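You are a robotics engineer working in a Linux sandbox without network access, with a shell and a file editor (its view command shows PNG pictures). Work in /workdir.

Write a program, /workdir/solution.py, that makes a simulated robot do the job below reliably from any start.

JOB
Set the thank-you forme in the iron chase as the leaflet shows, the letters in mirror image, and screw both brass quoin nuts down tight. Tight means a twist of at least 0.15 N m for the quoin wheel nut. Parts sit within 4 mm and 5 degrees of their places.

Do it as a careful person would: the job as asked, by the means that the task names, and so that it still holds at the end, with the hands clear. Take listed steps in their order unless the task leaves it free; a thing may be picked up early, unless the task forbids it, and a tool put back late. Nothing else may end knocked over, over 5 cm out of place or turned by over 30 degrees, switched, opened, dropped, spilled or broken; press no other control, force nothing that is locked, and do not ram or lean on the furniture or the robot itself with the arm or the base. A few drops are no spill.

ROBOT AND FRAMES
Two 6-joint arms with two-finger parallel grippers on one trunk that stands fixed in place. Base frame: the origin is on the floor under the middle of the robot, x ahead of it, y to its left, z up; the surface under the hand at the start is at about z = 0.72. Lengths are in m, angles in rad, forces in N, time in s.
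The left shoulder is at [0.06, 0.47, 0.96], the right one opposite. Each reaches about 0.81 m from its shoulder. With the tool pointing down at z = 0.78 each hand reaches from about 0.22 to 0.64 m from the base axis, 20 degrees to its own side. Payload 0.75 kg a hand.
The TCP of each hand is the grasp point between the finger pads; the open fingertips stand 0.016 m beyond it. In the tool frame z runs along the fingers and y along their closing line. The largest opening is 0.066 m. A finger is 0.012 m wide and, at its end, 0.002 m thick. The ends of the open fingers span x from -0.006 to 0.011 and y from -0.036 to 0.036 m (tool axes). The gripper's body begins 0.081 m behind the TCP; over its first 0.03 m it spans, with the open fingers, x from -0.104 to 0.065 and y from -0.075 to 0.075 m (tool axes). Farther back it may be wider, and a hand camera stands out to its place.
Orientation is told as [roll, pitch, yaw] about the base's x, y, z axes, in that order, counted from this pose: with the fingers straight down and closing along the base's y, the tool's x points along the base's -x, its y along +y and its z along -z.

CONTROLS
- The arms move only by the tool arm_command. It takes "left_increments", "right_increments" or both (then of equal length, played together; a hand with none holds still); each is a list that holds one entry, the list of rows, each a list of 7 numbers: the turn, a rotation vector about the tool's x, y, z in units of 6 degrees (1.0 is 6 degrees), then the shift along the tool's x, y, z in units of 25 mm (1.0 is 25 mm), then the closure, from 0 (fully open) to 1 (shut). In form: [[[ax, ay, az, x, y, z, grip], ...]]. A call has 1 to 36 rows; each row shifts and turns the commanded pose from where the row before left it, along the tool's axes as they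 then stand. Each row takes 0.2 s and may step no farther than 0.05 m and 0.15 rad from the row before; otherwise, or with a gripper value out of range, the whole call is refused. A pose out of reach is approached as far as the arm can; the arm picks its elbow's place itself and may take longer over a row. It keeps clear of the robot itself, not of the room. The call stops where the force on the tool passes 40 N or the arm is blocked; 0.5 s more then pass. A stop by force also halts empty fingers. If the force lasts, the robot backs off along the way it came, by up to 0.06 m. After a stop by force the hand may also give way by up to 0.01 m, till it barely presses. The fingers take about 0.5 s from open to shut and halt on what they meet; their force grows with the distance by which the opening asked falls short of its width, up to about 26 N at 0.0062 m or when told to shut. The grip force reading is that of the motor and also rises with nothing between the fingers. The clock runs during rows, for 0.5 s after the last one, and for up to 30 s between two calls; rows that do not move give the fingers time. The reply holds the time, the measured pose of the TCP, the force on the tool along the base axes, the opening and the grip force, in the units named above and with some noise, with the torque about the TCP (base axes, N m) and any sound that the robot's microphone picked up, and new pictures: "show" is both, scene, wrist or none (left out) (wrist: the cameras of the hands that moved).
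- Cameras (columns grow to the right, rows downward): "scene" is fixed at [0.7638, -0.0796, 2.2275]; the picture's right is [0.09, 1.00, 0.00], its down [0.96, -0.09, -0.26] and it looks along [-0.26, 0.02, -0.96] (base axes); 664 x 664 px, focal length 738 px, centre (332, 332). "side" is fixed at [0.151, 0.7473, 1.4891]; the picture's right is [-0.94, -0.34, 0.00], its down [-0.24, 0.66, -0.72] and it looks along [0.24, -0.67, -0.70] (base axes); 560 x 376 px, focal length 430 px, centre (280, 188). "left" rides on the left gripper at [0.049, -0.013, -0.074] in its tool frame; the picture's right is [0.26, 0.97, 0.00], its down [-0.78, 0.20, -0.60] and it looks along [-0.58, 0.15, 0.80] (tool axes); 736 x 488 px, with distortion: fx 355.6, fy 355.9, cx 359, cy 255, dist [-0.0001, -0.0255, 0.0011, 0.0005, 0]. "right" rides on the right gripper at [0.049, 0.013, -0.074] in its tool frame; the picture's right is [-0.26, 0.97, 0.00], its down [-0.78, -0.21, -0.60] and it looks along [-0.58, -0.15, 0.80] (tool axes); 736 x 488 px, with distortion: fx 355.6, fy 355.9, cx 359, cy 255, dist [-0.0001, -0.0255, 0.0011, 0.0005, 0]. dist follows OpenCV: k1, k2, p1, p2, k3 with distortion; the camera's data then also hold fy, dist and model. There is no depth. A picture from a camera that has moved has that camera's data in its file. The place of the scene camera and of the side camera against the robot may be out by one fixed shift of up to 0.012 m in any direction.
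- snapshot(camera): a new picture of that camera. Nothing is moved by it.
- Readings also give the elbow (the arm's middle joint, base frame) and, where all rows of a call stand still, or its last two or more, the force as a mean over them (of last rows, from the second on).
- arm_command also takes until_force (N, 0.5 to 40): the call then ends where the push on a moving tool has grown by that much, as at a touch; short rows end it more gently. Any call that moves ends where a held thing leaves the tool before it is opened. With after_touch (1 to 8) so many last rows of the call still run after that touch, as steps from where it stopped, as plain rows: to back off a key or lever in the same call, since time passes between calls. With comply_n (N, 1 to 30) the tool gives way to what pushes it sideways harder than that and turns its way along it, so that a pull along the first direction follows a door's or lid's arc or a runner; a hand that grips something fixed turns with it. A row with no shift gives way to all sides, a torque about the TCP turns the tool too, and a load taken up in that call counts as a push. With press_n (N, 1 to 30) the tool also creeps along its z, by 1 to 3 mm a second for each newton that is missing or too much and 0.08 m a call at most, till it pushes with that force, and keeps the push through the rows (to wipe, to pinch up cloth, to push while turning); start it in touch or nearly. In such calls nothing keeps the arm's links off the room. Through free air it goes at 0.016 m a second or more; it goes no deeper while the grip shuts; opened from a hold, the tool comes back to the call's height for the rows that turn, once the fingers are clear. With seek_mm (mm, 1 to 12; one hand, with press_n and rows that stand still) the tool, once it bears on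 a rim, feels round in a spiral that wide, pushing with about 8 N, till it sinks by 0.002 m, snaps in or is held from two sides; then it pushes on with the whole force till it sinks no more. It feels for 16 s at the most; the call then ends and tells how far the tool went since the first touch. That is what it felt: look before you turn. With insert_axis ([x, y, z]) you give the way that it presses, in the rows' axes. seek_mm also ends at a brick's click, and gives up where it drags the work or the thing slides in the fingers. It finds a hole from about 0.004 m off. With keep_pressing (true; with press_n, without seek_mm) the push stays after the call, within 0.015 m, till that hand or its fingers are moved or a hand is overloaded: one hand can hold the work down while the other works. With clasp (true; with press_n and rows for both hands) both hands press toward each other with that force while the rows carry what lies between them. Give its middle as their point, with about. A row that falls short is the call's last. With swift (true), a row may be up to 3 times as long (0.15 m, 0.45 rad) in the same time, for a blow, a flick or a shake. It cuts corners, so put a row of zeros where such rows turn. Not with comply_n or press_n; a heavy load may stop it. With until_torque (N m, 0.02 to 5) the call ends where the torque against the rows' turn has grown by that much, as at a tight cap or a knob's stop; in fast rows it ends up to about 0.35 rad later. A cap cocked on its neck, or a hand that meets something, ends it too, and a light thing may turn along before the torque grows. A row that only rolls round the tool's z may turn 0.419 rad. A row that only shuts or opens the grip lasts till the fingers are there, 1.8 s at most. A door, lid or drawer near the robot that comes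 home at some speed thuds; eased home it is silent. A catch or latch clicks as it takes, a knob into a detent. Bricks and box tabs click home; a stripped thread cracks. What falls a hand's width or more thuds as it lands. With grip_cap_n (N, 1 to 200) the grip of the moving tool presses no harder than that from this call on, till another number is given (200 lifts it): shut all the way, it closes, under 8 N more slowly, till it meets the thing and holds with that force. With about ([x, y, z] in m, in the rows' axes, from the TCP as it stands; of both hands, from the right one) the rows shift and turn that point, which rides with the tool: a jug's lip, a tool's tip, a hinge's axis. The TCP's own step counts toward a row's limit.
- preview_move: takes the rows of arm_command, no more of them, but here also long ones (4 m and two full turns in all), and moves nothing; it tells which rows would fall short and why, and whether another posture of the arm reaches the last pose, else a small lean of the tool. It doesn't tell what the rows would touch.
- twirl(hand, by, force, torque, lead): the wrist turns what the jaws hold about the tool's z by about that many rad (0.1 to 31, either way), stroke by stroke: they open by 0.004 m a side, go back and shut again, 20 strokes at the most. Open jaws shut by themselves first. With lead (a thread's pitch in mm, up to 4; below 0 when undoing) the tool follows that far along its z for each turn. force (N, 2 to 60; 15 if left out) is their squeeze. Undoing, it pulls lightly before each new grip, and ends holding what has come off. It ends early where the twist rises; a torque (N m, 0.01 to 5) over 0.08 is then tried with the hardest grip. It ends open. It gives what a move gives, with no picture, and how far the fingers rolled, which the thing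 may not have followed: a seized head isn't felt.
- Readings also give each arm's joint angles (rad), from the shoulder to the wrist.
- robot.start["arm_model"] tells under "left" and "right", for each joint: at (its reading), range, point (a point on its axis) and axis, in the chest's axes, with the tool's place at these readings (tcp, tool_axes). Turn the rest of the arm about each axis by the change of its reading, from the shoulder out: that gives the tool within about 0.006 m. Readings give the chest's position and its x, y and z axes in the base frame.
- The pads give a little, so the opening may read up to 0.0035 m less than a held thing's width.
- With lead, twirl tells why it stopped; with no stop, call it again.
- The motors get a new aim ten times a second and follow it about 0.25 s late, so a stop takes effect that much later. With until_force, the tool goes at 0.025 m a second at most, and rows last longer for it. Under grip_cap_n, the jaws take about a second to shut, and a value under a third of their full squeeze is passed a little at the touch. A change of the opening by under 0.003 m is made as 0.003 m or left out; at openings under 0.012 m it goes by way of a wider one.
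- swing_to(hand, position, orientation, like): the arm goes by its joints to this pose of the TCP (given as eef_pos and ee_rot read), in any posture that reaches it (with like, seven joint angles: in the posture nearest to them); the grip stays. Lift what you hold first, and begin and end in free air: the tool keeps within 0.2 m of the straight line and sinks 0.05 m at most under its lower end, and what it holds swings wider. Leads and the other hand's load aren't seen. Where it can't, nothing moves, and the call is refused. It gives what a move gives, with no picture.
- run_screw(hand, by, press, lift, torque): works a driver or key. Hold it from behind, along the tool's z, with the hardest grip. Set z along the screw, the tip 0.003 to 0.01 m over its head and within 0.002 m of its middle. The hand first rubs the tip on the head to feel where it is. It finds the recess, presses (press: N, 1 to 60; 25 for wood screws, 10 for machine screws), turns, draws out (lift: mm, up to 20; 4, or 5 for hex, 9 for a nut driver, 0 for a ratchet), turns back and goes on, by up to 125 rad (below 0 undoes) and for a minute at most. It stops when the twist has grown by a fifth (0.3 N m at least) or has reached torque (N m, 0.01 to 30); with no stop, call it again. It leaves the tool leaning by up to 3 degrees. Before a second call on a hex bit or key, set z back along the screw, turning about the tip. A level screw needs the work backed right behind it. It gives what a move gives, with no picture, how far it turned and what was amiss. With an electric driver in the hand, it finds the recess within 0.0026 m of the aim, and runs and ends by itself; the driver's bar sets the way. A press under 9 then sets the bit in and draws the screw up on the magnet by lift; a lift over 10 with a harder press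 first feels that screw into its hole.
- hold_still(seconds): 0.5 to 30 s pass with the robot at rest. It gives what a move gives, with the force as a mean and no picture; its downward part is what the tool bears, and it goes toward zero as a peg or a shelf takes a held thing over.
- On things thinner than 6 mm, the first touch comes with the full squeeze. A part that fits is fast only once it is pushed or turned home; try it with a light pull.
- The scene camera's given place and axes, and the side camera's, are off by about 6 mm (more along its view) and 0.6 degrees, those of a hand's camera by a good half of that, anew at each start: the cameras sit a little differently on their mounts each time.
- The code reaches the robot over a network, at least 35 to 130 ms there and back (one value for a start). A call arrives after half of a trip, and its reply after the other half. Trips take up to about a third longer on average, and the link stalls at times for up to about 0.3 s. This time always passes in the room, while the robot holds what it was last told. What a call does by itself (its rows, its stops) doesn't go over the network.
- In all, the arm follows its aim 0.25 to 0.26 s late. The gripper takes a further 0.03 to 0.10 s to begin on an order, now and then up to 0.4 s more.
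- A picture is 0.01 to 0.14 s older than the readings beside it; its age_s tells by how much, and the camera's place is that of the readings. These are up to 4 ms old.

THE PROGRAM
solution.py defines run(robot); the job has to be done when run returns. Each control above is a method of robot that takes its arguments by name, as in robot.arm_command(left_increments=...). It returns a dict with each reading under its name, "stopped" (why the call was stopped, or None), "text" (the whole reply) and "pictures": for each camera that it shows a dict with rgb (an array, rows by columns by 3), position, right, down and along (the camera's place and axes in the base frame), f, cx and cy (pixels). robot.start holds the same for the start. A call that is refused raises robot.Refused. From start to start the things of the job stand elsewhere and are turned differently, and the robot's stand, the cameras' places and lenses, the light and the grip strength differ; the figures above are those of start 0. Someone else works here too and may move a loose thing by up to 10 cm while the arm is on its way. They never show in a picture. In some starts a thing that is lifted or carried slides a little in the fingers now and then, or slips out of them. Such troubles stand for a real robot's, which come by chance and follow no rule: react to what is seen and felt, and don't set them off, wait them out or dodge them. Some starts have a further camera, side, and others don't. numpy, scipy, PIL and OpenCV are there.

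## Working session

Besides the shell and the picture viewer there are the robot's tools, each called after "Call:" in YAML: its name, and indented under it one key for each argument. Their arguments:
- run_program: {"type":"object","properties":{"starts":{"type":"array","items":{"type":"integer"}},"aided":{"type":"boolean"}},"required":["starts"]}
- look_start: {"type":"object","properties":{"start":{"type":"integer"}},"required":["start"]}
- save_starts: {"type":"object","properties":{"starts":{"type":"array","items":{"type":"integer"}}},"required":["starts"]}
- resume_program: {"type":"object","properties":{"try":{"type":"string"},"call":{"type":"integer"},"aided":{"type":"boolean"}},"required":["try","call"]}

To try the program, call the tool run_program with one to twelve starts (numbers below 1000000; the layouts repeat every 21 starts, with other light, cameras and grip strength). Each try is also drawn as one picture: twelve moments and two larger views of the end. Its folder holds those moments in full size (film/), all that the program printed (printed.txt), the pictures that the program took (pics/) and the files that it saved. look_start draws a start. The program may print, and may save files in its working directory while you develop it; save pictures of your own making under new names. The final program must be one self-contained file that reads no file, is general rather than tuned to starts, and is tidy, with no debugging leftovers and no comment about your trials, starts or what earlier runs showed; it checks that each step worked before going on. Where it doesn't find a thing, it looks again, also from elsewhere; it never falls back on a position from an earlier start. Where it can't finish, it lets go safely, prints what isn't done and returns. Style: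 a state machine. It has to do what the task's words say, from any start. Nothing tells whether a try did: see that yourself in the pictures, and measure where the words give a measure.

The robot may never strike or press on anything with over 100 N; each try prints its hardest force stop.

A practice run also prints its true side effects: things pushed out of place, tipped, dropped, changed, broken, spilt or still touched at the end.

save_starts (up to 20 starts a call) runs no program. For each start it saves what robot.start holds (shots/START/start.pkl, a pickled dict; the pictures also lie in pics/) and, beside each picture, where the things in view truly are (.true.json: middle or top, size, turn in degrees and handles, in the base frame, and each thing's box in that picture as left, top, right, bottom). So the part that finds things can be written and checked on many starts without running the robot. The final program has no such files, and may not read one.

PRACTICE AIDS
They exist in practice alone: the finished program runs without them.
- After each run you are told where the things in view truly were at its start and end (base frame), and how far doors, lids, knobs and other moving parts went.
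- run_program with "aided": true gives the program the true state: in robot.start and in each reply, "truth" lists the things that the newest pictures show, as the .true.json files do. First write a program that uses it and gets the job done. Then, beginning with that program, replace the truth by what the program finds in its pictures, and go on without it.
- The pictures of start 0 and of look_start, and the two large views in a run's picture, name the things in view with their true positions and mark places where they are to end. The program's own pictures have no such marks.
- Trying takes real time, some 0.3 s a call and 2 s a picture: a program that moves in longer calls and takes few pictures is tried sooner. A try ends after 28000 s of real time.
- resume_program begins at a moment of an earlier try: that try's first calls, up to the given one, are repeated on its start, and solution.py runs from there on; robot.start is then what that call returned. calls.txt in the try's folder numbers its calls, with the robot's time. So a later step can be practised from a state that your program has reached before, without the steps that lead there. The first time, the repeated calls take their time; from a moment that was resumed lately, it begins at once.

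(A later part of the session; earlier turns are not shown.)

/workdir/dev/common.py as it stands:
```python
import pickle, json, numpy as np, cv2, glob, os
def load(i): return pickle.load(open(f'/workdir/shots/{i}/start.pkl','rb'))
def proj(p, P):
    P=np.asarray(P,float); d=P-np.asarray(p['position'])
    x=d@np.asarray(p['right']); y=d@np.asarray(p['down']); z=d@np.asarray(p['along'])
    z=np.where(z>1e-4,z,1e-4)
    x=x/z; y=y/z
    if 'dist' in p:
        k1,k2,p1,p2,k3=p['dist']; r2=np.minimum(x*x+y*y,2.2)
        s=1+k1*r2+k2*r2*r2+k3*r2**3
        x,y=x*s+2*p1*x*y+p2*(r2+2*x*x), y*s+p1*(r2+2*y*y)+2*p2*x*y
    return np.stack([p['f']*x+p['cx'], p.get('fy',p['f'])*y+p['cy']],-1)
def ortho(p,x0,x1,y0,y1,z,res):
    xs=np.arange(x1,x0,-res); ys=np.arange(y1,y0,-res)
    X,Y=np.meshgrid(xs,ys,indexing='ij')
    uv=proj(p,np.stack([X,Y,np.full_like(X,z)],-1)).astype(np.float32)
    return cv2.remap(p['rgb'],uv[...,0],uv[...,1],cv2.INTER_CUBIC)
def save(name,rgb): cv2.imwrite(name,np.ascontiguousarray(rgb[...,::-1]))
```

```bash
cd /workdir; cut -c1-900 runs/003_start0/printed.txt; ls runs/003_start0/pics | grep png | tr '\n' ' '; python3 -c "
import cv2, numpy as np, glob
fs=sorted(glob.glob('runs/003_start0/pics/*_left.png'))
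ims=[cv2.imread(f)[::-1,::-1] for f in fs]
cv2.imwrite('tmp/a.png',np.vstack([np.hstack(ims[3:5]),np.hstack(ims[6:8]),np.hstack([ims[8],ims[-1]])]))
"
```

```text
right cmd [ 0.35 -0.4   1.  ] [0. 0. 0.] err mm [ 1.3  2.6 -2.8] deg [0.17 0.4  0.17] None [5.9, 1.3, 2.3] 1.8
left cmd [0.52 0.22 0.97] [ 0.   -0.35 -0.27] err mm [ 2.7 -0.8 -9.1] deg [0.13 1.09 0.34] None [9.9, -5.9, 0.6] 4.2
left cmd [0.63 0.1  0.9 ] [ 0.   -0.75 -0.45] err mm [-0.7  2.   0.4] deg [-0.02  0.64  0.19] None [-8.9, 7.0, 1.2] 6.3
left cmd [0.655 0.09  0.88 ] [ 0.   -0.85 -0.45] err mm [-1.4 -1.9 -1.2] deg [-0.16  0.71 -0.11] None [-11.4, 8.1, 1.9] 7.7
left cmd [0.66  0.075 0.87 ] [ 0.   -0.85 -0.45] err mm [0.7 0.8 0. ] deg [-0.42  0.52  0.  ] None [-11.8, 9.5, 0.7] 9.3
left cmd [0.68 0.12 0.99] [ 0.   -0.85 -0.45] err mm [  1.3   0.5 -21.6] deg [0.56 2.08 0.15] None [1.5, -0.7, -4.1] 11.3
left cmd [0.7  0.11 0.99] [ 0.   -0.85 -0.45] err mm [-1.7  0.4  5. ] deg [-0.82 -0.06  0.04] None [-0.7, -0.3, 2.2] 12.7
left cmd [0.71 0.23 0.99] [ 0.   -0.85 -0.45] err mm [ -0.5   2.1 -20.3] deg [-0.1   2.14  0.16] None [18.3, -5.1, 0.4] 14.7
left cmd [0.66 0.21 0.88] [ 0.   -0.85 -0.45] err mm [ -3.    1.3 -10. ] deg [-0.21  1.43  0.08] None [8.5, -3.7, -1.4] 16.7
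left cmd [0.68 0.33 0.88] [ 0.   -0.85 -0.45] err mm [ -3.1   2.  -13.8] deg [-0.61  1.49  0.28] None [9.6, -2.1, -4.4] 18.7
left cmd [0.5  0.3  0.95] [0. 0. 0.] err mm [-5.2  3.4 -9.5] deg [ 0.    1.49 -0.06] None [0.7, -0.2, -5.1] 21.2
left cmd [0.4  0.3  0.95] [0. 0. 0.] err mm [-1.6  0.8 -3. ] deg [-0.29  0.92  0.06] None [8.3, -4.4, 0.0] 23.4
{'stopped': None, 'text': 'left hand would fall short: row 8, 9, 10, 11 (row 8: joint 2 at its end (1 is at the shoulder); short by 0.015 m and 0.0 rad; no clear posture reaches the last pose from here)', 'left hand would fall short': 'row 8, 9, 10, 11 (row 8: joint 2 at its end (1 is at the shoulder); short by 0.015 m and 0.0 rad; no clear posture reaches the last pose from here)', 'truth': [{'name': 'wood letter o block', 'centre': [0.328, 0.155, 0.732], 'size': [0.031, 0.042, 0.023], 'yaw': 169.0, 'tilt': 0, 'foot_top_z': [0.72, 0.743]}, {'name': 'wood letter t block', 'centre': [0.44, 0.419, 0.732], 'size': [0.025, 0.042, 0.023], 'yaw': -59.0, 'tilt': 0, 'foot_top_z': [0.72, 0.743]}, {'name': 'wood heart ornament', 'centre': [0.538, 0.243, 0.732], 'size': [0.028, 0.042, 0.023], 'yaw': -84.0, 'tilt': 0, 'foot_top_z': [0.72, 0.743]}, {'name': 'wood letter n block', 'centre': [0.418, 0.
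000_left.png 000_right.png 000_scene.png 000_side.png 002_left.png 003_left.png 005_left.png 006_left.png 007_left.png 008_left.png 010_left.png 011_left.png 012_left.png 014_left.png 015_left.png 015_scene.png 
```

View /workdir/tmp/a.png

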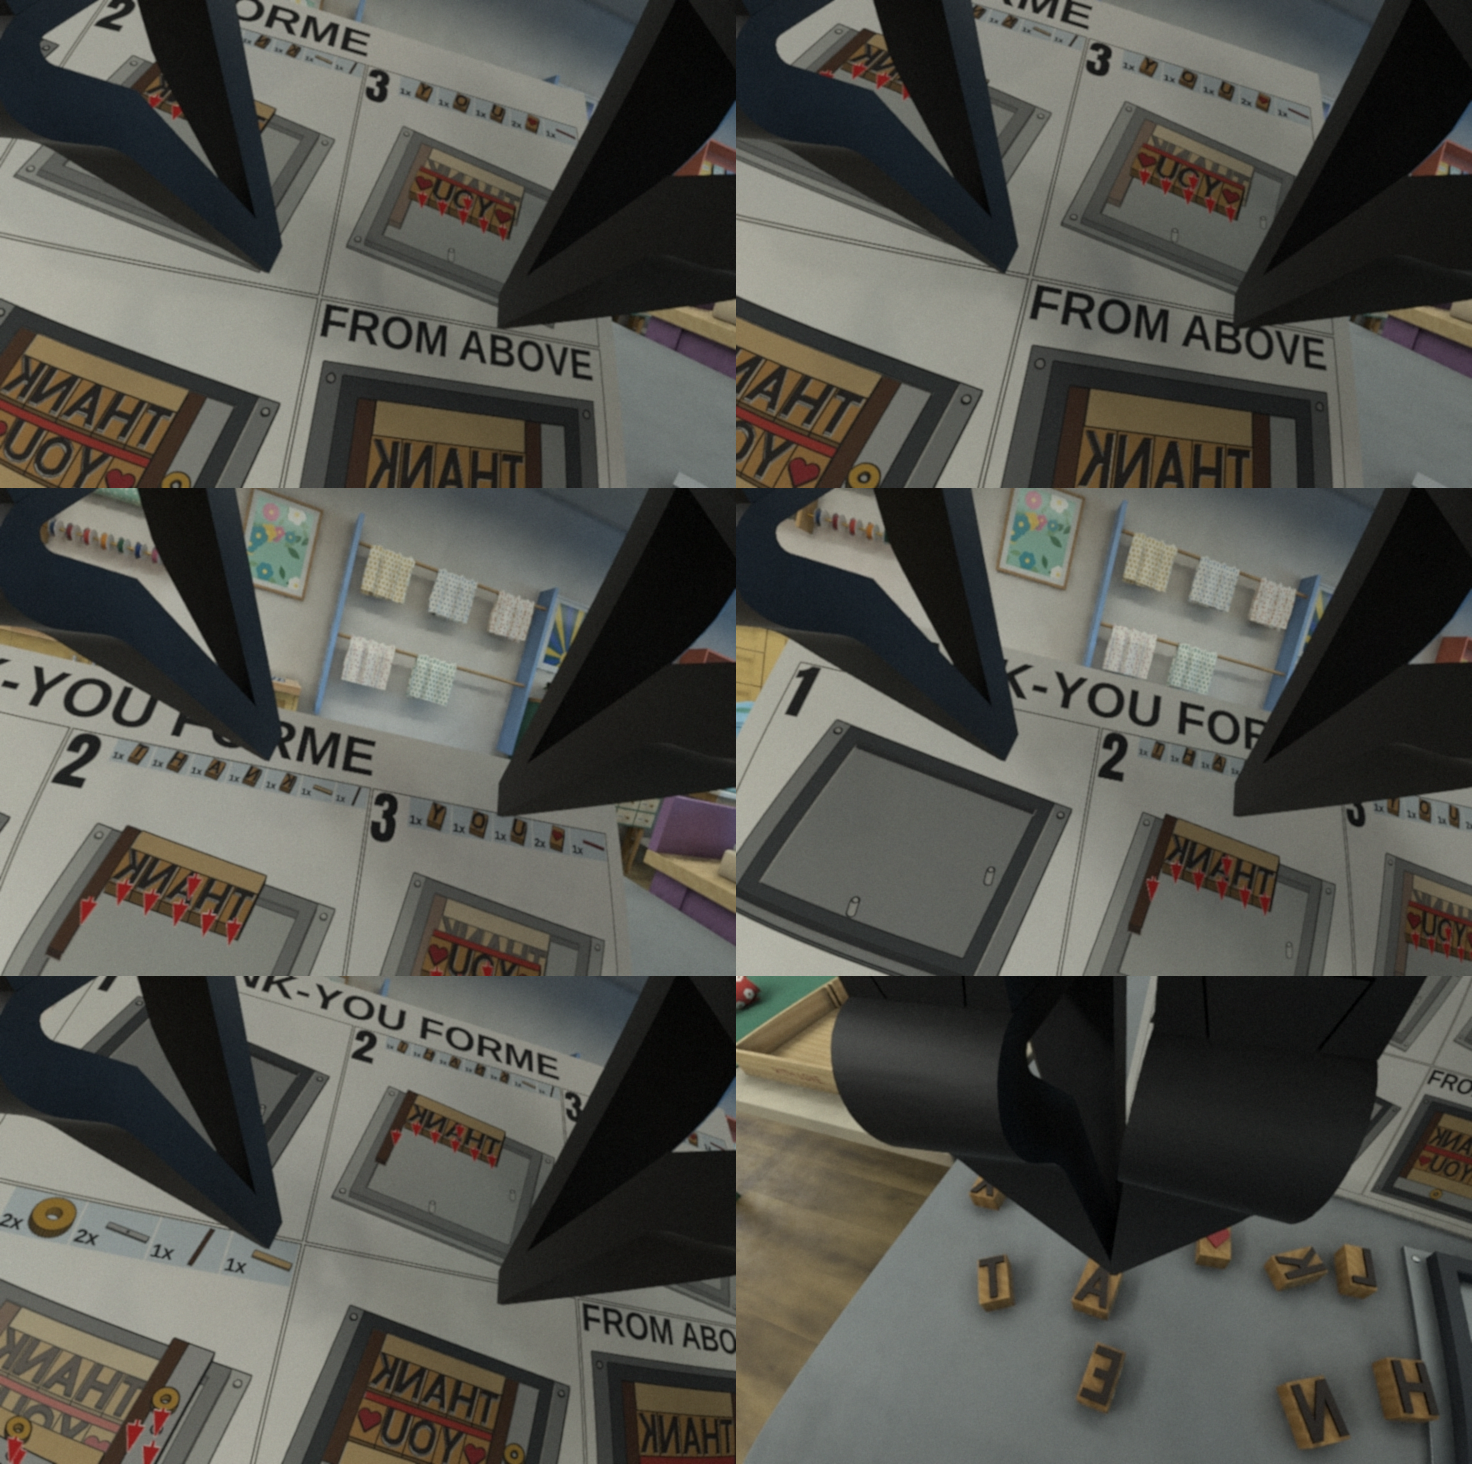

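```bash
cd /workdir/dev; cat >> common.py <<'E'
def loadpic(path):
    p=json.load(open(path.replace('.png','.json'))); p['rgb']=cv2.imread(path)[...,::-1].copy()
    for k in ('position','right','down','along'): p[k]=np.array(p[k])
    return p
def undist(p,uv):
    K=np.array([[p['f'],0,p['cx']],[0,p.get('fy',p['f']),p['cy']],[0,0,1.]])
    d=np.array(p.get('dist',[0,0,0,0,0.]),float)
    return cv2.undistortPointsIter(np.array(uv,float).reshape(-1,1,2),K,d,None,None,(3,50,1e-9)).reshape(-1,2)
def crop(p,x0,y0,x1,y1,s):
    return cv2.resize(p['rgb'][y0:y1,x0:x1],None,fx=s,fy=s,interpolation=cv2.INTER_CUBIC)
E
python3 -c "
from common import *
p=loadpic('../runs/002_start0/pics/006_left.png')
# screw heads in rotated-picture coordinates (736-u, 488-v)
pts=np.array([[1096-736,776-488],[1274-736,800-488],[1239-736,929-488],[1075-736,898-488]],float)
pts=np.array([735,487])-pts
n=undist(p,pts)
W=np.array([[0,0],[256,0],[256,212],[0,212]],float)*3+40
H,_=cv2.findHomography(W,n)
g=np.stack(np.meshgrid(np.arange(860),np.arange(720)),-1).reshape(-1,1,2).astype(float)
q=cv2.perspectiveTransform(g,H).reshape(720,860,2)
P=p['position']+q[...,:1]*p['right']+q[...,1:]*p['down']+p['along']
uv=proj(p,P).astype(np.float32)
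im=cv2.remap(p['rgb'],uv[...,0],uv[...,1],cv2.INTER_LANCZOS4)
im=np.clip(im*1.7,0,255).astype(np.uint8)
save('../tmp/a.png',im)
"
```

```text
(no output)
```

View /workdir/tmp/a.png

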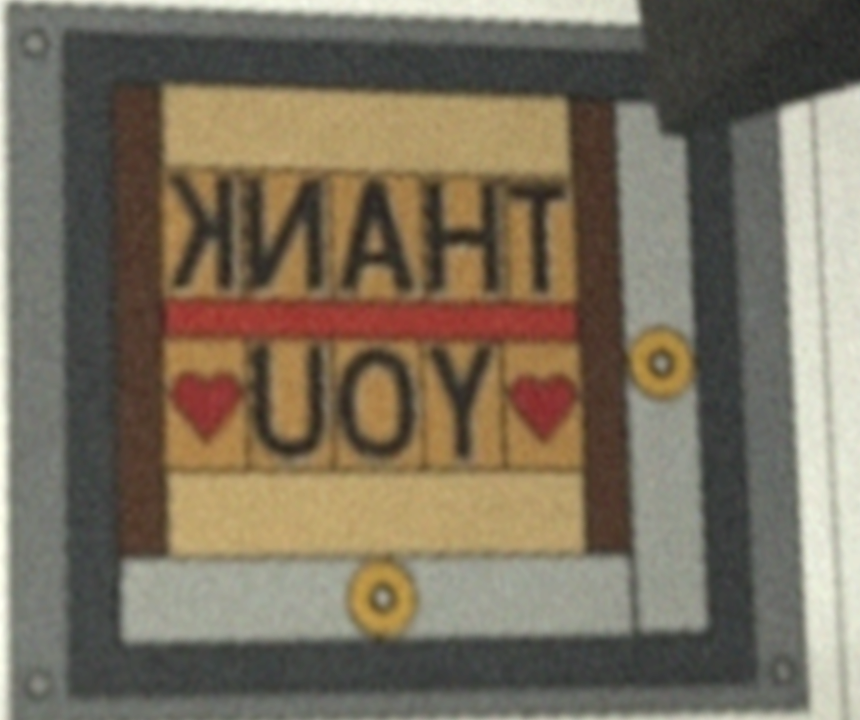

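```bash
cd /workdir; cat > dev/kin.py <<'E'
import numpy as np, cv2, pickle
from scipy.spatial.transform import Rotation as Rot
R0=np.diag([-1.,1,-1])
def rpy2R(r): return Rot.from_euler('xyz',r).as_matrix()@R0
def R2rpy(R): return Rot.from_matrix(R@R0).as_euler('xyz')
def Rx(a): c,s=np.cos(a),np.sin(a); return np.array([[1,0,0],[0,c,-s],[0,s,c]])
def Ry(a): c,s=np.cos(a),np.sin(a); return np.array([[c,0,s],[0,1,0],[-s,0,c]])
def Rz(a): c,s=np.cos(a),np.sin(a); return np.array([[c,-s,0],[s,c,0],[0,0,1]])
FL=np.array([[0,0,1.],[0,1,0],[-1,0,0]])
SH={'left':np.array([.06,.47,.96]),'right':np.array([.06,-.47,.96])}
SG={'left':np.array([-1,1,1,-1,1,-1.]),'right':np.ones(6)}
LO=np.array([-3.054,-1.815,0.035,-3.054,-1.8326,-3.054]); HI=np.array([3.054,1.2217,3.107,3.054,2.199,3.054])
LT=0.2
def q6(side,j): return np.array(j)[[0,1,3,4,5,6]]*SG[side]
def fk(side,q):
    A=Rz(q[0]); B=A@Ry(q[1]); e=SH[side]+B@[.06,0,.3]
    C=A@Ry(q[1]+q[2]-np.pi/2); w=e+C@[.3,0,0]
    F=C@Rx(q[3])@Ry(q[4])@Rx(q[5])
    return w+F[:,0]*LT, F@FL
def ik(side,p,R):
    w=np.asarray(p)-R[:,2]*LT-SH[side]
    a=np.arctan2(w[1],w[0]); r=np.hypot(w[0],w[1]); d=np.hypot(r,w[2]); L1=np.hypot(.3,.06); o=np.arctan2(.06,.3)
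    if d>L1+.3-1e-4: return None
    q1=np.arctan2(r,w[2])-np.arccos((L1*L1+d*d-.09)/(2*L1*d))-o
    q2=np.pi-np.arccos((L1*L1+.09-d*d)/(2*L1*.3))+o
    M=(Rz(a)@Ry(q1+q2-np.pi/2)).T@R@FL.T
    q4=np.arccos(np.clip(M[0,0],-1,1)); q3=np.arctan2(M[1,0],-M[2,0]); q5=np.arctan2(M[0,1],M[0,2])
    return np.array([a,q1,q2,q3,q4,q5])
def ok(q,m=0.04): return q is not None and np.all(q>LO+m) and np.all(q<HI-m) and q[2]>0.42
E
cat > dev/arm0.py <<'E'
class Arm:
    def __init__(s,robot,side,log):
        s.r=robot; s.side=side; s.last=robot.start; s.g=0; s.log=log
        s.p,s.R=s.pose()
    def pose(s): return np.array(s.last[s.side+'_eef_pos']), rpy2R(s.last[s.side+'_ee_rot'])
    def rows(s,path,g=None,hold=0):
        if g is not None: s.g=g
        out=[]
        for p,R in path:
            out.append([*(Rot.from_matrix(s.R.T@R).as_rotvec()/np.radians(6)),*(s.R.T@(p-s.p)/0.025),s.g])
            s.p=np.array(p,float); s.R=R
        out+=[[0,0,0,0,0,0,s.g]]*hold
        return [[float(v) for v in r] for r in out]
    def jpath(s,q,step=0.04,turn=0.13):
        q0=ik(s.side,s.p,s.R)
        for n in range(1,200):
            path=[fk(s.side,q0+(q-q0)*i/n) for i in range(n+1)]
            if all(np.linalg.norm(a[0]-b[0])<step and Rot.from_matrix(a[1].T@b[1]).magnitude()<turn for a,b in zip(path,path[1:])): break
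        return path[1:]
    def goq(s,q,tag='',show=None,step=0.04,turn=0.13,g=None,hold=0,**k):
        rows=s.rows(s.jpath(q,step,turn),g,hold)
        while len(rows)>36:
            s.r.arm_command(**{s.side+'_increments':[rows[:30]]}); rows=rows[30:]
        if show: k['show']=show
        s.last=s.r.arm_command(**{s.side+'_increments':[rows]},**k)
        d=dict(s.last); d.pop('truth',None); d.update(side=s.side,qc=q,tag=tag); s.log.append(d)
        return s.last
E
cat dev/kin.py dev/arm0.py > solution.py; cat >> solution.py <<'E'
def run(robot):
    log=[dict(robot.start)]
    A={s:Arm(robot,s,log) for s in ('left','right')}
    rng=np.random.default_rng(1)
    home={'left':ik('left',[0.33,0.42,0.97],rpy2R([0,0,0])),'right':ik('right',[0.33,-0.42,0.97],rpy2R([0,0,0]))}
    A['right'].goq(home['right'],'home',hold=2)
    A['left'].goq(home['left'],'home',hold=2,show='scene')
    for side in ('left','right'):
        a=A[side]; n=0
        while n<22:
            p=np.array([rng.uniform(.40,.55),rng.uniform(-.16,.04),rng.uniform(.79,.88)])
            az=np.arctan2(*(p-SH[side])[1::-1]); yaw=az+rng.uniform(-1.2,1.2)
            if n%5==4: yaw=az+rng.uniform(-2.6,2.6)
            R=Rz(yaw)@Ry(-rng.uniform(-0.1,.5))@R0
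            q=ik(side,p,R)
            if not ok(q) or abs(q[5])>2.6: continue
            a.goq(q,'view',show='wrist',hold=2); n+=1
        q=ik(side,[0.42,0.1 if side=='left' else -0.15,0.80],Rz(0)@Ry(-0.2)@R0)
        a.goq(q,'base',hold=2)
        for j in range(6):
            for d in (1,2,3,4,5,4,3,2,1,0,-1,-2,-3,-4,-5,-4,-3,-2,-1,0):
                qq=q.copy(); qq[j]+=d*0.008
                a.goq(qq,f'j{j}')
        a.goq(home[side],'home',hold=2)
    pickle.dump(log,open('log.pkl','wb'))
E
```

```text
(no output)
```

Call:
run_program:
  starts: [0,1]

```text
start 0: the program ran to its end; ended at 331 s after 290 calls; force stops 0; side effects: none; picture: runs/004_start0/film.png
truly, at the start (base frame, m): wood letter o block middle [0.328, 0.155, 0.732], turned 169.0 degrees; wood letter t block middle [0.44, 0.419, 0.732], turned -59.0 degrees; wood heart ornament middle [0.538, 0.243, 0.732], turned -84.0 degrees; wood letter n block middle [0.418, 0.153, 0.732], turned -64.0 degrees; wood letter u block middle [0.304, -0.067, 0.732], turned 99.0 degrees; wood letter k block middle [0.533, 0.168, 0.732], turned -148.0 degrees; wood letter a block middle [0.461, 0.332, 0.732], turned -92.0 degrees; wood heart ornament middle [0.544, 0.322, 0.732], turned 86.0 degrees; wood letter h block middle [0.452, 0.083, 0.732], turned -80.0 degrees; wood letter y block middle [0.535, 0.474, 0.732], turned 93.0 degrees; wide furniture block middle [0.276, -0.18, 0.727], turned 84.0 degrees; wide furniture block middle [0.631, -0.345, 0.727], turned -8.0 degrees; narrow furniture block middle [0.388, -0.36, 0.727], turned 130.0 degrees; narrow furniture block middle [0.637, -0.455, 0.727], turned 32.0 degrees; reglet strip middle [0.342, -0.585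, 0.727], turned 170.0 degrees; quoin bar middle [0.503, -0.351, 0.727], turned -90.0 degrees
truly, at the end (base frame, m): wood letter o block middle [0.328, 0.155, 0.732], turned 169.0 degrees; wood letter t block middle [0.44, 0.419, 0.732], turned -59.0 degrees; wood heart ornament middle [0.538, 0.243, 0.732], turned -84.0 degrees; wood letter n block middle [0.418, 0.153, 0.732], turned -64.0 degrees; wood letter u block middle [0.304, -0.067, 0.732], turned 99.0 degrees; wood letter k block middle [0.533, 0.168, 0.732], turned -148.0 degrees; wood letter a block middle [0.461, 0.332, 0.732], turned -92.0 degrees; wood heart ornament middle [0.544, 0.322, 0.732], turned 86.0 degrees; wood letter h block middle [0.452, 0.083, 0.732], turned -80.0 degrees; wood letter y block middle [0.535, 0.474, 0.732], turned 93.0 degrees; wide furniture block middle [0.276, -0.18, 0.727], turned 84.0 degrees; wide furniture block middle [0.631, -0.345, 0.727], turned -8.0 degrees; narrow furniture block middle [0.388, -0.36, 0.727], turned 130.0 degrees; narrow furniture block middle [0.637, -0.455, 0.727], turned 32.0 degrees; reglet strip middle [0.342, -0.585, 0.727], turned 170.0 degrees; quoin bar middle [0.503, -0.351, 0.727], turned -90.0 degrees

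start 1: the program ran to its end; ended at 346 s after 290 calls; force stops 0; side effects: none; picture: runs/004_start1/film.png
truly, at the start (base frame, m): wood letter o block middle [0.642, -0.174, 0.732], turned 14.0 degrees; wood letter t block middle [0.333, 0.167, 0.732], turned -97.0 degrees; wood heart ornament middle [0.448, 0.441, 0.732], turned -57.0 degrees; wood letter n block middle [0.292, 0.065, 0.732], turned -102.0 degrees; wood letter u block middle [0.429, 0.154, 0.732], turned 115.0 degrees; wood letter k block middle [0.294, -0.132, 0.732], turned 42.0 degrees; wood letter a block middle [0.434, 0.375, 0.732], turned 76.0 degrees; wood heart ornament middle [0.346, 0.374, 0.732], turned 18.0 degrees; wood letter h block middle [0.523, 0.341, 0.732], turned -146.0 degrees; wood letter y block middle [0.623, 0.428, 0.732], turned -175.0 degrees; wide furniture block middle [0.326, -0.32, 0.727], turned 95.0 degrees; wide furniture block middle [0.419, -0.359, 0.727], turned 96.0 degrees; narrow furniture block middle [0.627, -0.478, 0.727], turned -88.0 degrees; narrow furniture block middle [0.511, -0.592, 0.727], turned 101.0 degrees; reglet strip middle [0.707, -0.365, 0.727], turned -129.0 degrees; quoin bar middle [0.506, -0.323, 0.727], turned -94.0 degrees
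truly, at the end (base frame, m): wood letter o block middle [0.642, -0.174, 0.732], turned 14.0 degrees; wood letter t block middle [0.333, 0.167, 0.732], turned -97.0 degrees; wood heart ornament middle [0.448, 0.441, 0.732], turned -57.0 degrees; wood letter n block middle [0.292, 0.065, 0.732], turned -102.0 degrees; wood letter u block middle [0.511, 0.17, 0.732], turned 121.0 degrees; wood letter k block middle [0.294, -0.132, 0.732], turned 42.0 degrees; wood letter a block middle [0.434, 0.375, 0.732], turned 76.0 degrees; wood heart ornament middle [0.346, 0.374, 0.732], turned 18.0 degrees; wood letter h block middle [0.523, 0.341, 0.732], turned -146.0 degrees; wood letter y block middle [0.623, 0.428, 0.732], turned -175.0 degrees; wide furniture block middle [0.326, -0.32, 0.727], turned 95.0 degrees; wide furniture block middle [0.419, -0.359, 0.727], turned 96.0 degrees; narrow furniture block middle [0.627, -0.478, 0.727], turned -88.0 degrees; narrow furniture block middle [0.511, -0.592, 0.727], turned 101.0 degrees; reglet strip middle [0.707, -0.365, 0.727], turned -129.0 degrees; quoin bar middle [0.506, -0.323, 0.727], turned -94.0 degrees
```

```bash
ls /workdir/runs
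```

```text
002_start0
003_start0
004_start0
004_start1
```

```bash
cd /workdir/dev; ls -la --time-style=full-iso ../runs/004_start*/log.pkl; python3 -c "
from kin import *
np.set_printoptions(precision=1,suppress=True,linewidth=200)
for st in (0,1):
  log=pickle.load(open(f'../runs/004_start{st}/log.pkl','rb'))
  E=[]
  for d in log[1:]:
    s=d['side']; q=q6(s,d[s+'_joint angles']); p,R=fk(s,q)
    pm=np.array(d[s+'_eef_pos']); Rm=rpy2R(d[s+'_ee_rot'])
    E.append([*((pm-p)*1000),*(Rot.from_matrix(Rm@R.T).as_rotvec()*1000)])
  E=np.array(E); print(E.mean(0),E.std(0))
  for s in ('left','right'):
    for j in range(6):
      D=[d for d in log[1:] if d['side']==s and d['tag']==f'j{j}']
      q0=[d for d in log[1:] if d['side']==s and d['tag']=='base'][0]['qc']
      if j==0 and s=='left': print('cmd   ',np.round([(d['qc'][j]-q0[j])*1000 for d in D]).astype(int))
      print(s[0],j,'   ',np.round([(q6(s,d[s+'_joint angles'])[j]-q0[j])*1000 for d in D]).astype(int))
log=pickle.load(open(f'../runs/004_start0/log.pkl','rb'))
prev=None
for d in log[1:]:
    if d['tag']=='view' and d['side']=='left':
      s=d['side']; q=q6(s,d[s+'_joint angles']); print(np.round((q-d['qc'])*1000).astype(int),np.round((d['qc']-prev)*1000).astype(int),d[s+'_contact_force'])
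    prev=d['qc']
"
```

```text
-rw-r--r-- 1 agent agent 53441180 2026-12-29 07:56:11.833088775 +0000 ../runs/004_start0/log.pkl
-rw-r--r-- 1 agent agent 53441510 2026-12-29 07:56:28.369088032 +0000 ../runs/004_start1/log.pkl
[-0.3  0.   0.6  0.  -0.9  0.1] [0.3 0.3 0.4 1.  1.  1.1]
cmd    [  8  16  24  32  40  32  24  16   8   0  -8 -16 -24 -32 -40 -32 -24 -16  -8   0]
l 0     [  5  16  21  30  40  38  28  21  14   2  -2 -10 -17 -26 -35 -35 -26 -17  -9  -3]
l 1     [ 13  13  15  27  32  32  32  32  30  25  15   8   1 -10 -20 -20 -20 -20 -15 -12]
l 2     [  1   5  20  22  40  34  26  17   8  -1 -13 -18 -29 -34 -41 -37 -34 -22  -9  -4]
l 3     [  2   7  13  25  25  27  20  13   7   2  -8 -19 -24 -31 -45 -41 -38 -22 -19 -13]
l 4     [ 16  13  23  32  39  39  35  27  16   4   4  -7 -21 -22 -36 -33 -26 -21 -12   0]
l 5     [  8   8  27  34  41  41  36  29  22  15   2  -6 -15 -26 -29 -27 -27 -15 -15  -3]
r 0     [  2  11  23  28  37  37  27  18  11   2  -3 -15 -24 -31 -36 -35 -28 -21 -10   0]
r 1     [ 21  21  25  30  37  39  39  39  35  27  20  14   4  -3 -12 -14 -14 -14 -12  -1]
r 2     [ -3   4   7  14  23  23  18  11   4   0  -3 -19 -26 -35 -37 -35 -28 -24 -16 -10]
r 3     [ -1  13  17  32  34  32  20  13   6  -1  -8 -15 -20 -27 -39 -37 -37 -22 -15  -8]
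r 4     [ 10  10  15  24  40  41  33  27  20   6  -4 -13 -18 -29 -37 -32 -29 -16 -11  -8]
r 5     [ 15  15  13  24  24  24  29  22  18  -4  -1 -15 -15 -25 -43 -36 -25 -23 -23  -1]
[-0.3  0.   0.5  0.1 -0.7 -0. ] [0.3 0.4 0.3 1.  0.9 1.3]
cmd    [  8  16  24  32  40  32  24  16   8   0  -8 -16 -24 -32 -40 -32 -24 -16  -8   0]
l 0     [  7  16  23  31  37  35  28  21  12   4  -3 -10 -19 -28 -38 -33 -28 -19 -12  -3]
l 1     [ 15  15  16  27  36  37  37  37  37  23  20   8   1  -5 -15 -15 -15 -15 -12  -6]
l 2     [ -6   3  13  22  36  29  24  15  -1  -6 -13 -20 -23 -27 -39 -41 -39 -30 -20 -15]
l 3     [ -7  -1  18  21  23  23  20  16   0  -1 -15 -19 -31 -34 -40 -41 -29 -29 -17 -17]
l 4     [  7  13  32  32  39  32  32  23  14   2   2   0 -14 -14 -26 -33 -22 -14  -1  -1]
l 5     [ 11  13  36  36  36  36  37  25  23  13   8  -6  -8 -22 -24 -24 -20 -15  -3  11]
r 0     [  4  13  21  25  37  32  21  16   9   0  -3 -14 -24 -31 -38 -36 -29 -21 -10  -8]
r 1     [16 16 18 25 34 34 34 34 34 30 20 14  7 -7 -7 -7 -7 -7 -5 -3]
r 2     [ -9  -5   9  14  23  23  21  14  -2  -7 -14 -17 -28 -30 -40 -40 -37 -24 -17 -12]
r 3     [  6   6  24  25  32  34  31  18  10  -2  -4 -16 -29 -29 -41 -37 -32 -23 -16  -1]
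r 4     [  6  10  17  34  45  41  36  22  17  12   6  -9 -20 -27 -34 -30 -23 -15  -6   1]
r 5     [  6   6  18  22  48  43  29  29  17   3   3  -8 -16 -29 -29 -29 -29 -29 -11  -1]
[ -3   4 -15  -5  12   2] [ -655  1387 -1634    78   208  -927] [-11.1, 13.2, 1.0]
[-4 29 -8  1  5 -9] [ 102 -229  367 -357 -410 1864] [14.1, -14.5, -2.4]
[ 1 23 -2 -6 -2  5] [ -232  -100    66   435   241 -1745] [10.1, -14.2, -2.2]
[ -1  26 -12  -4  12   3] [-105  -35  100  224 -211  -41] [7.8, -14.6, -2.4]
[ -4 -10  12   6   0  -6] [  81  158 -101 -363 -178  989] [-5.4, 7.9, 1.8]
[-2 25 -5  3 -3  0] [ 224  -75   80 -476  129 1204] [12.0, -11.0, -4.4]
[  4 -14  15  -3 -12   4] [ -180   108  -145   823   192 -2558] [-8.5, 11.2, 0.9]
[-5 19  9  8  0 -6] [   9  -65 -110 -565  -32 2019] [-0.4, 0.4, -4.1]
[  2   1 -12  -4  13   5] [  -18    43    26   495    34 -1653] [-5.5, 9.8, 2.0]
[-3 19  6  1 -2 -2] [ 111  -46   12 -416  272 3000] [3.3, -4.9, -4.6]
[-2 21  1  2  2 10] [ 119  -17  201 -342 -391 -651] [13.0, -11.3, -3.6]
[ 4 20  1 -5  0  7] [ -203   -85    25   567   169 -2453] [11.2, -12.8, -2.3]
[-2 -9 14 -4  1 -5] [   6  253 -350   16 -322  879] [-10.4, 12.2, 2.2]
[  1  32 -14  -1   7   1] [ 100  -73  200 -197  116  584] [12.7, -14.5, -5.0]
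[ 2 -1 -8  0 10  3] [ -83   51 -186   85  278 -409] [-0.4, 1.3, 1.1]
[  6  20  -5 -13   5  12] [ -124  -218   552   385  -465 -1026] [7.5, -11.7, -5.3]
[-2  0 11  4  5  0] [  94   23 -203 -602  -66 1544] [-1.6, 1.1, -1.4]
[ -1   3 -17  -5  16   6] [  74   48 -270  234  618 -797] [-11.9, 13.3, -1.6]
[ 0 26 -5  3  6 -2] [ -71  -83  354 -114 -523  630] [9.4, -12.4, -4.2]
[ 0 -8  8  0 -1  0] [ 105  265 -408 -109  354  827] [-12.4, 12.7, 1.3]
[  6  25 -10  -9  11  10] [  -46  -269   503   285  -488 -1315] [9.4, -10.7, -4.5]
[-1 -2  5 -1 -1 -3] [  67  165 -518 -132  527  462] [-7.6, 7.5, 0.0]
```

```bash
cd /workdir/dev; cat > t1.py <<'E'
from common import *
from kin import *
log=pickle.load(open('../runs/004_start0/log.pkl','rb'))
V=[d for d in log[1:] if d['tag']=='view']
def rect(hx,hy,z): 
    c=np.array([[hx,hy,z],[hx,-hy,z],[-hx,-hy,z],[-hx,hy,z]])+[.498,-.068,0]
    return [(c[i],c[(i+1)%4]) for i in range(4)]
S=rect(.0885,.1015,.738)+rect(.1065,.1195,.738)+rect(.0885,.1015,.724)+rect(.115,.137,.724)
ims=[]
for d in V[0:3]+V[22:25]:
    p=d['pictures'][d['side']]; im=np.clip(p['rgb']*1.4,0,255).astype(np.uint8)
    for a,b in S:
        P=a+np.linspace(0,1,40)[:,None]*(b-a)
        for u in proj(p,P): cv2.circle(im,(int(u[0]),int(u[1])),1,(255,0,0),-1)
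    ims.append(im)
save('../tmp/a.png',np.vstack([np.hstack(ims[i:i+2]) for i in (0,2,4)]))
E
python3 t1.py
```

```text
(no output)
```

View /workdir/tmp/a.png

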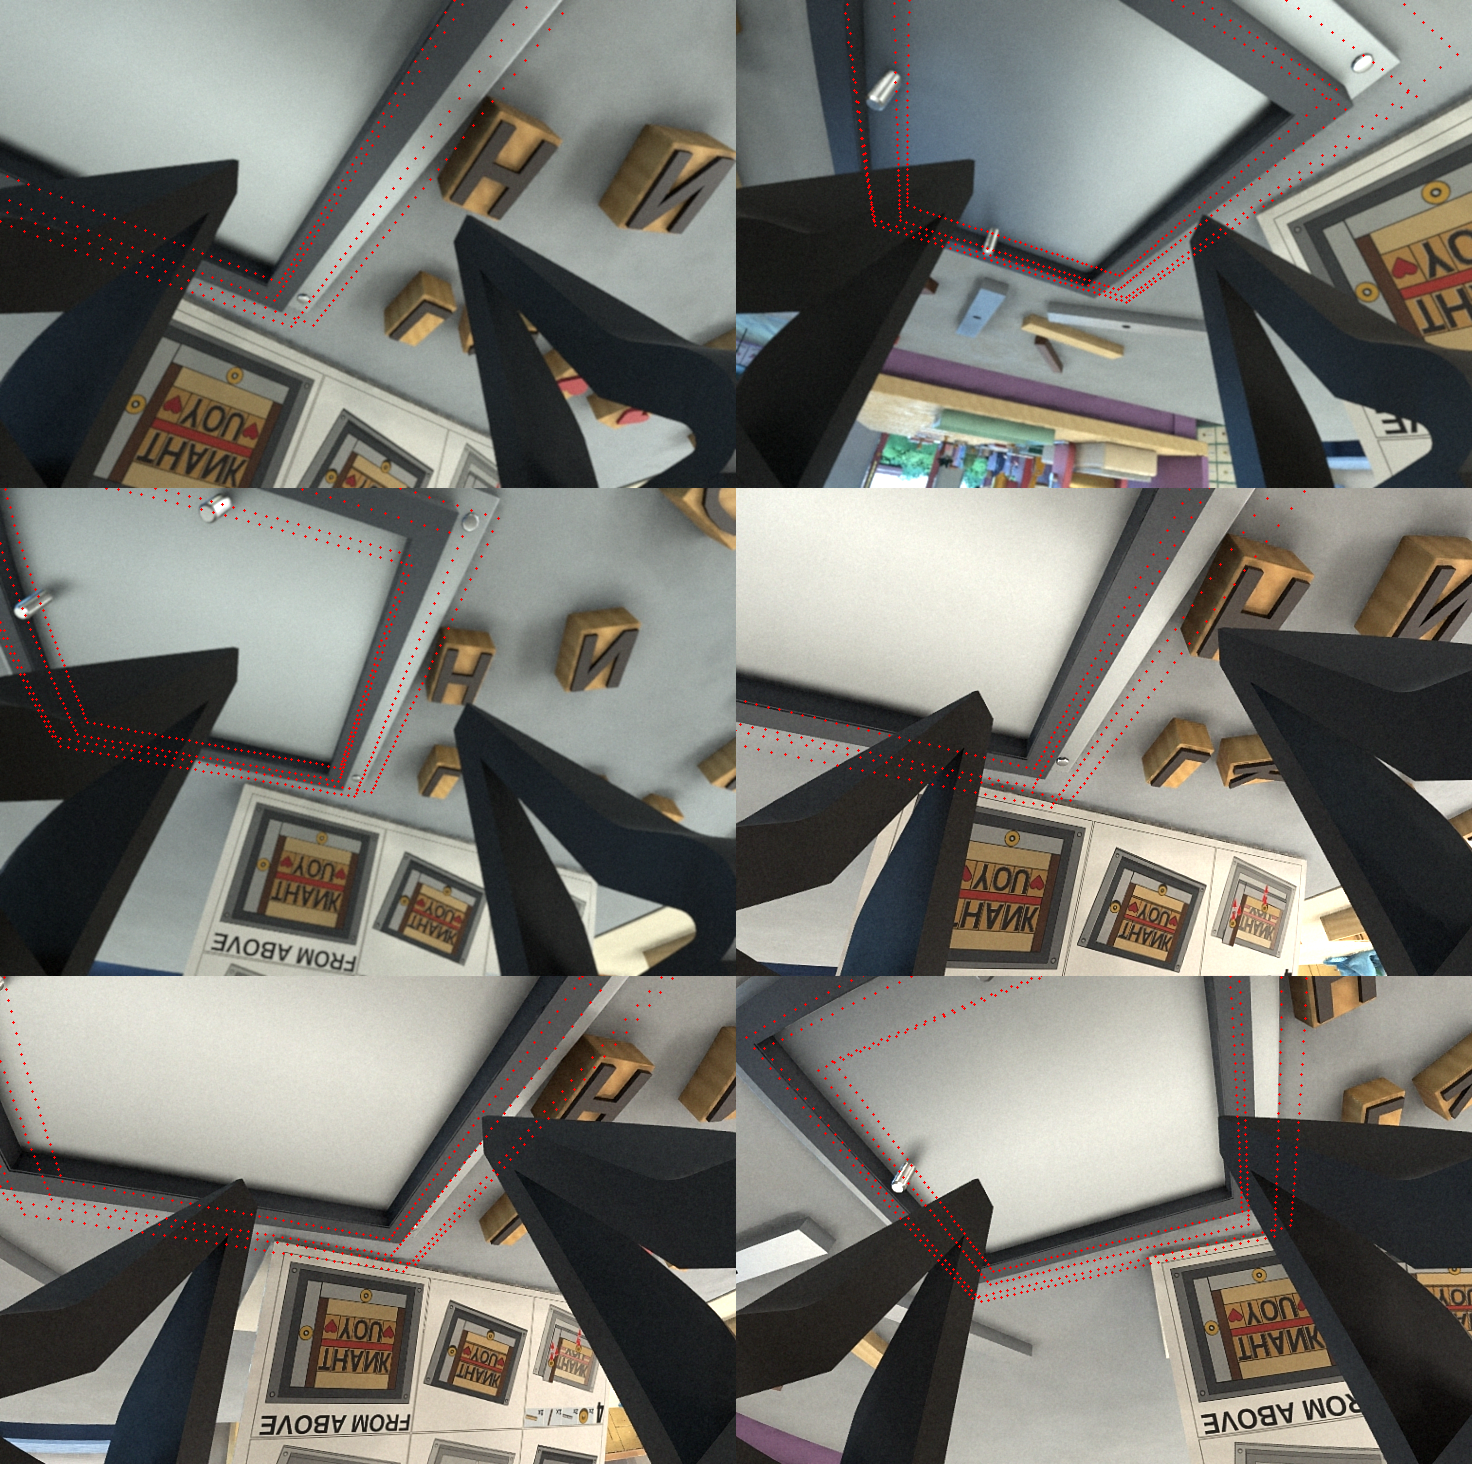

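```bash
cd /workdir/dev; cat > t1.py <<'E'
from common import *
from kin import *
log=pickle.load(open('../runs/004_start0/log.pkl','rb'))
V=[d for d in log[1:] if d['tag']=='view']
P=lambda i:V[i]['pictures'][V[i]['side']]
g=lambda im:(255*(im/255.)**0.6).astype(np.uint8)
ims=[crop(P(1),480,0,720,160,3),crop(P(1),80,30,320,190,3),crop(P(23),260,160,500,320,3),crop(P(24),0,0,240,160,3)]
save('../tmp/a.png',g(np.vstack([np.hstack(ims[i:i+2]) for i in (0,2)])))
E
python3 t1.py
```

```text
(no output)
```

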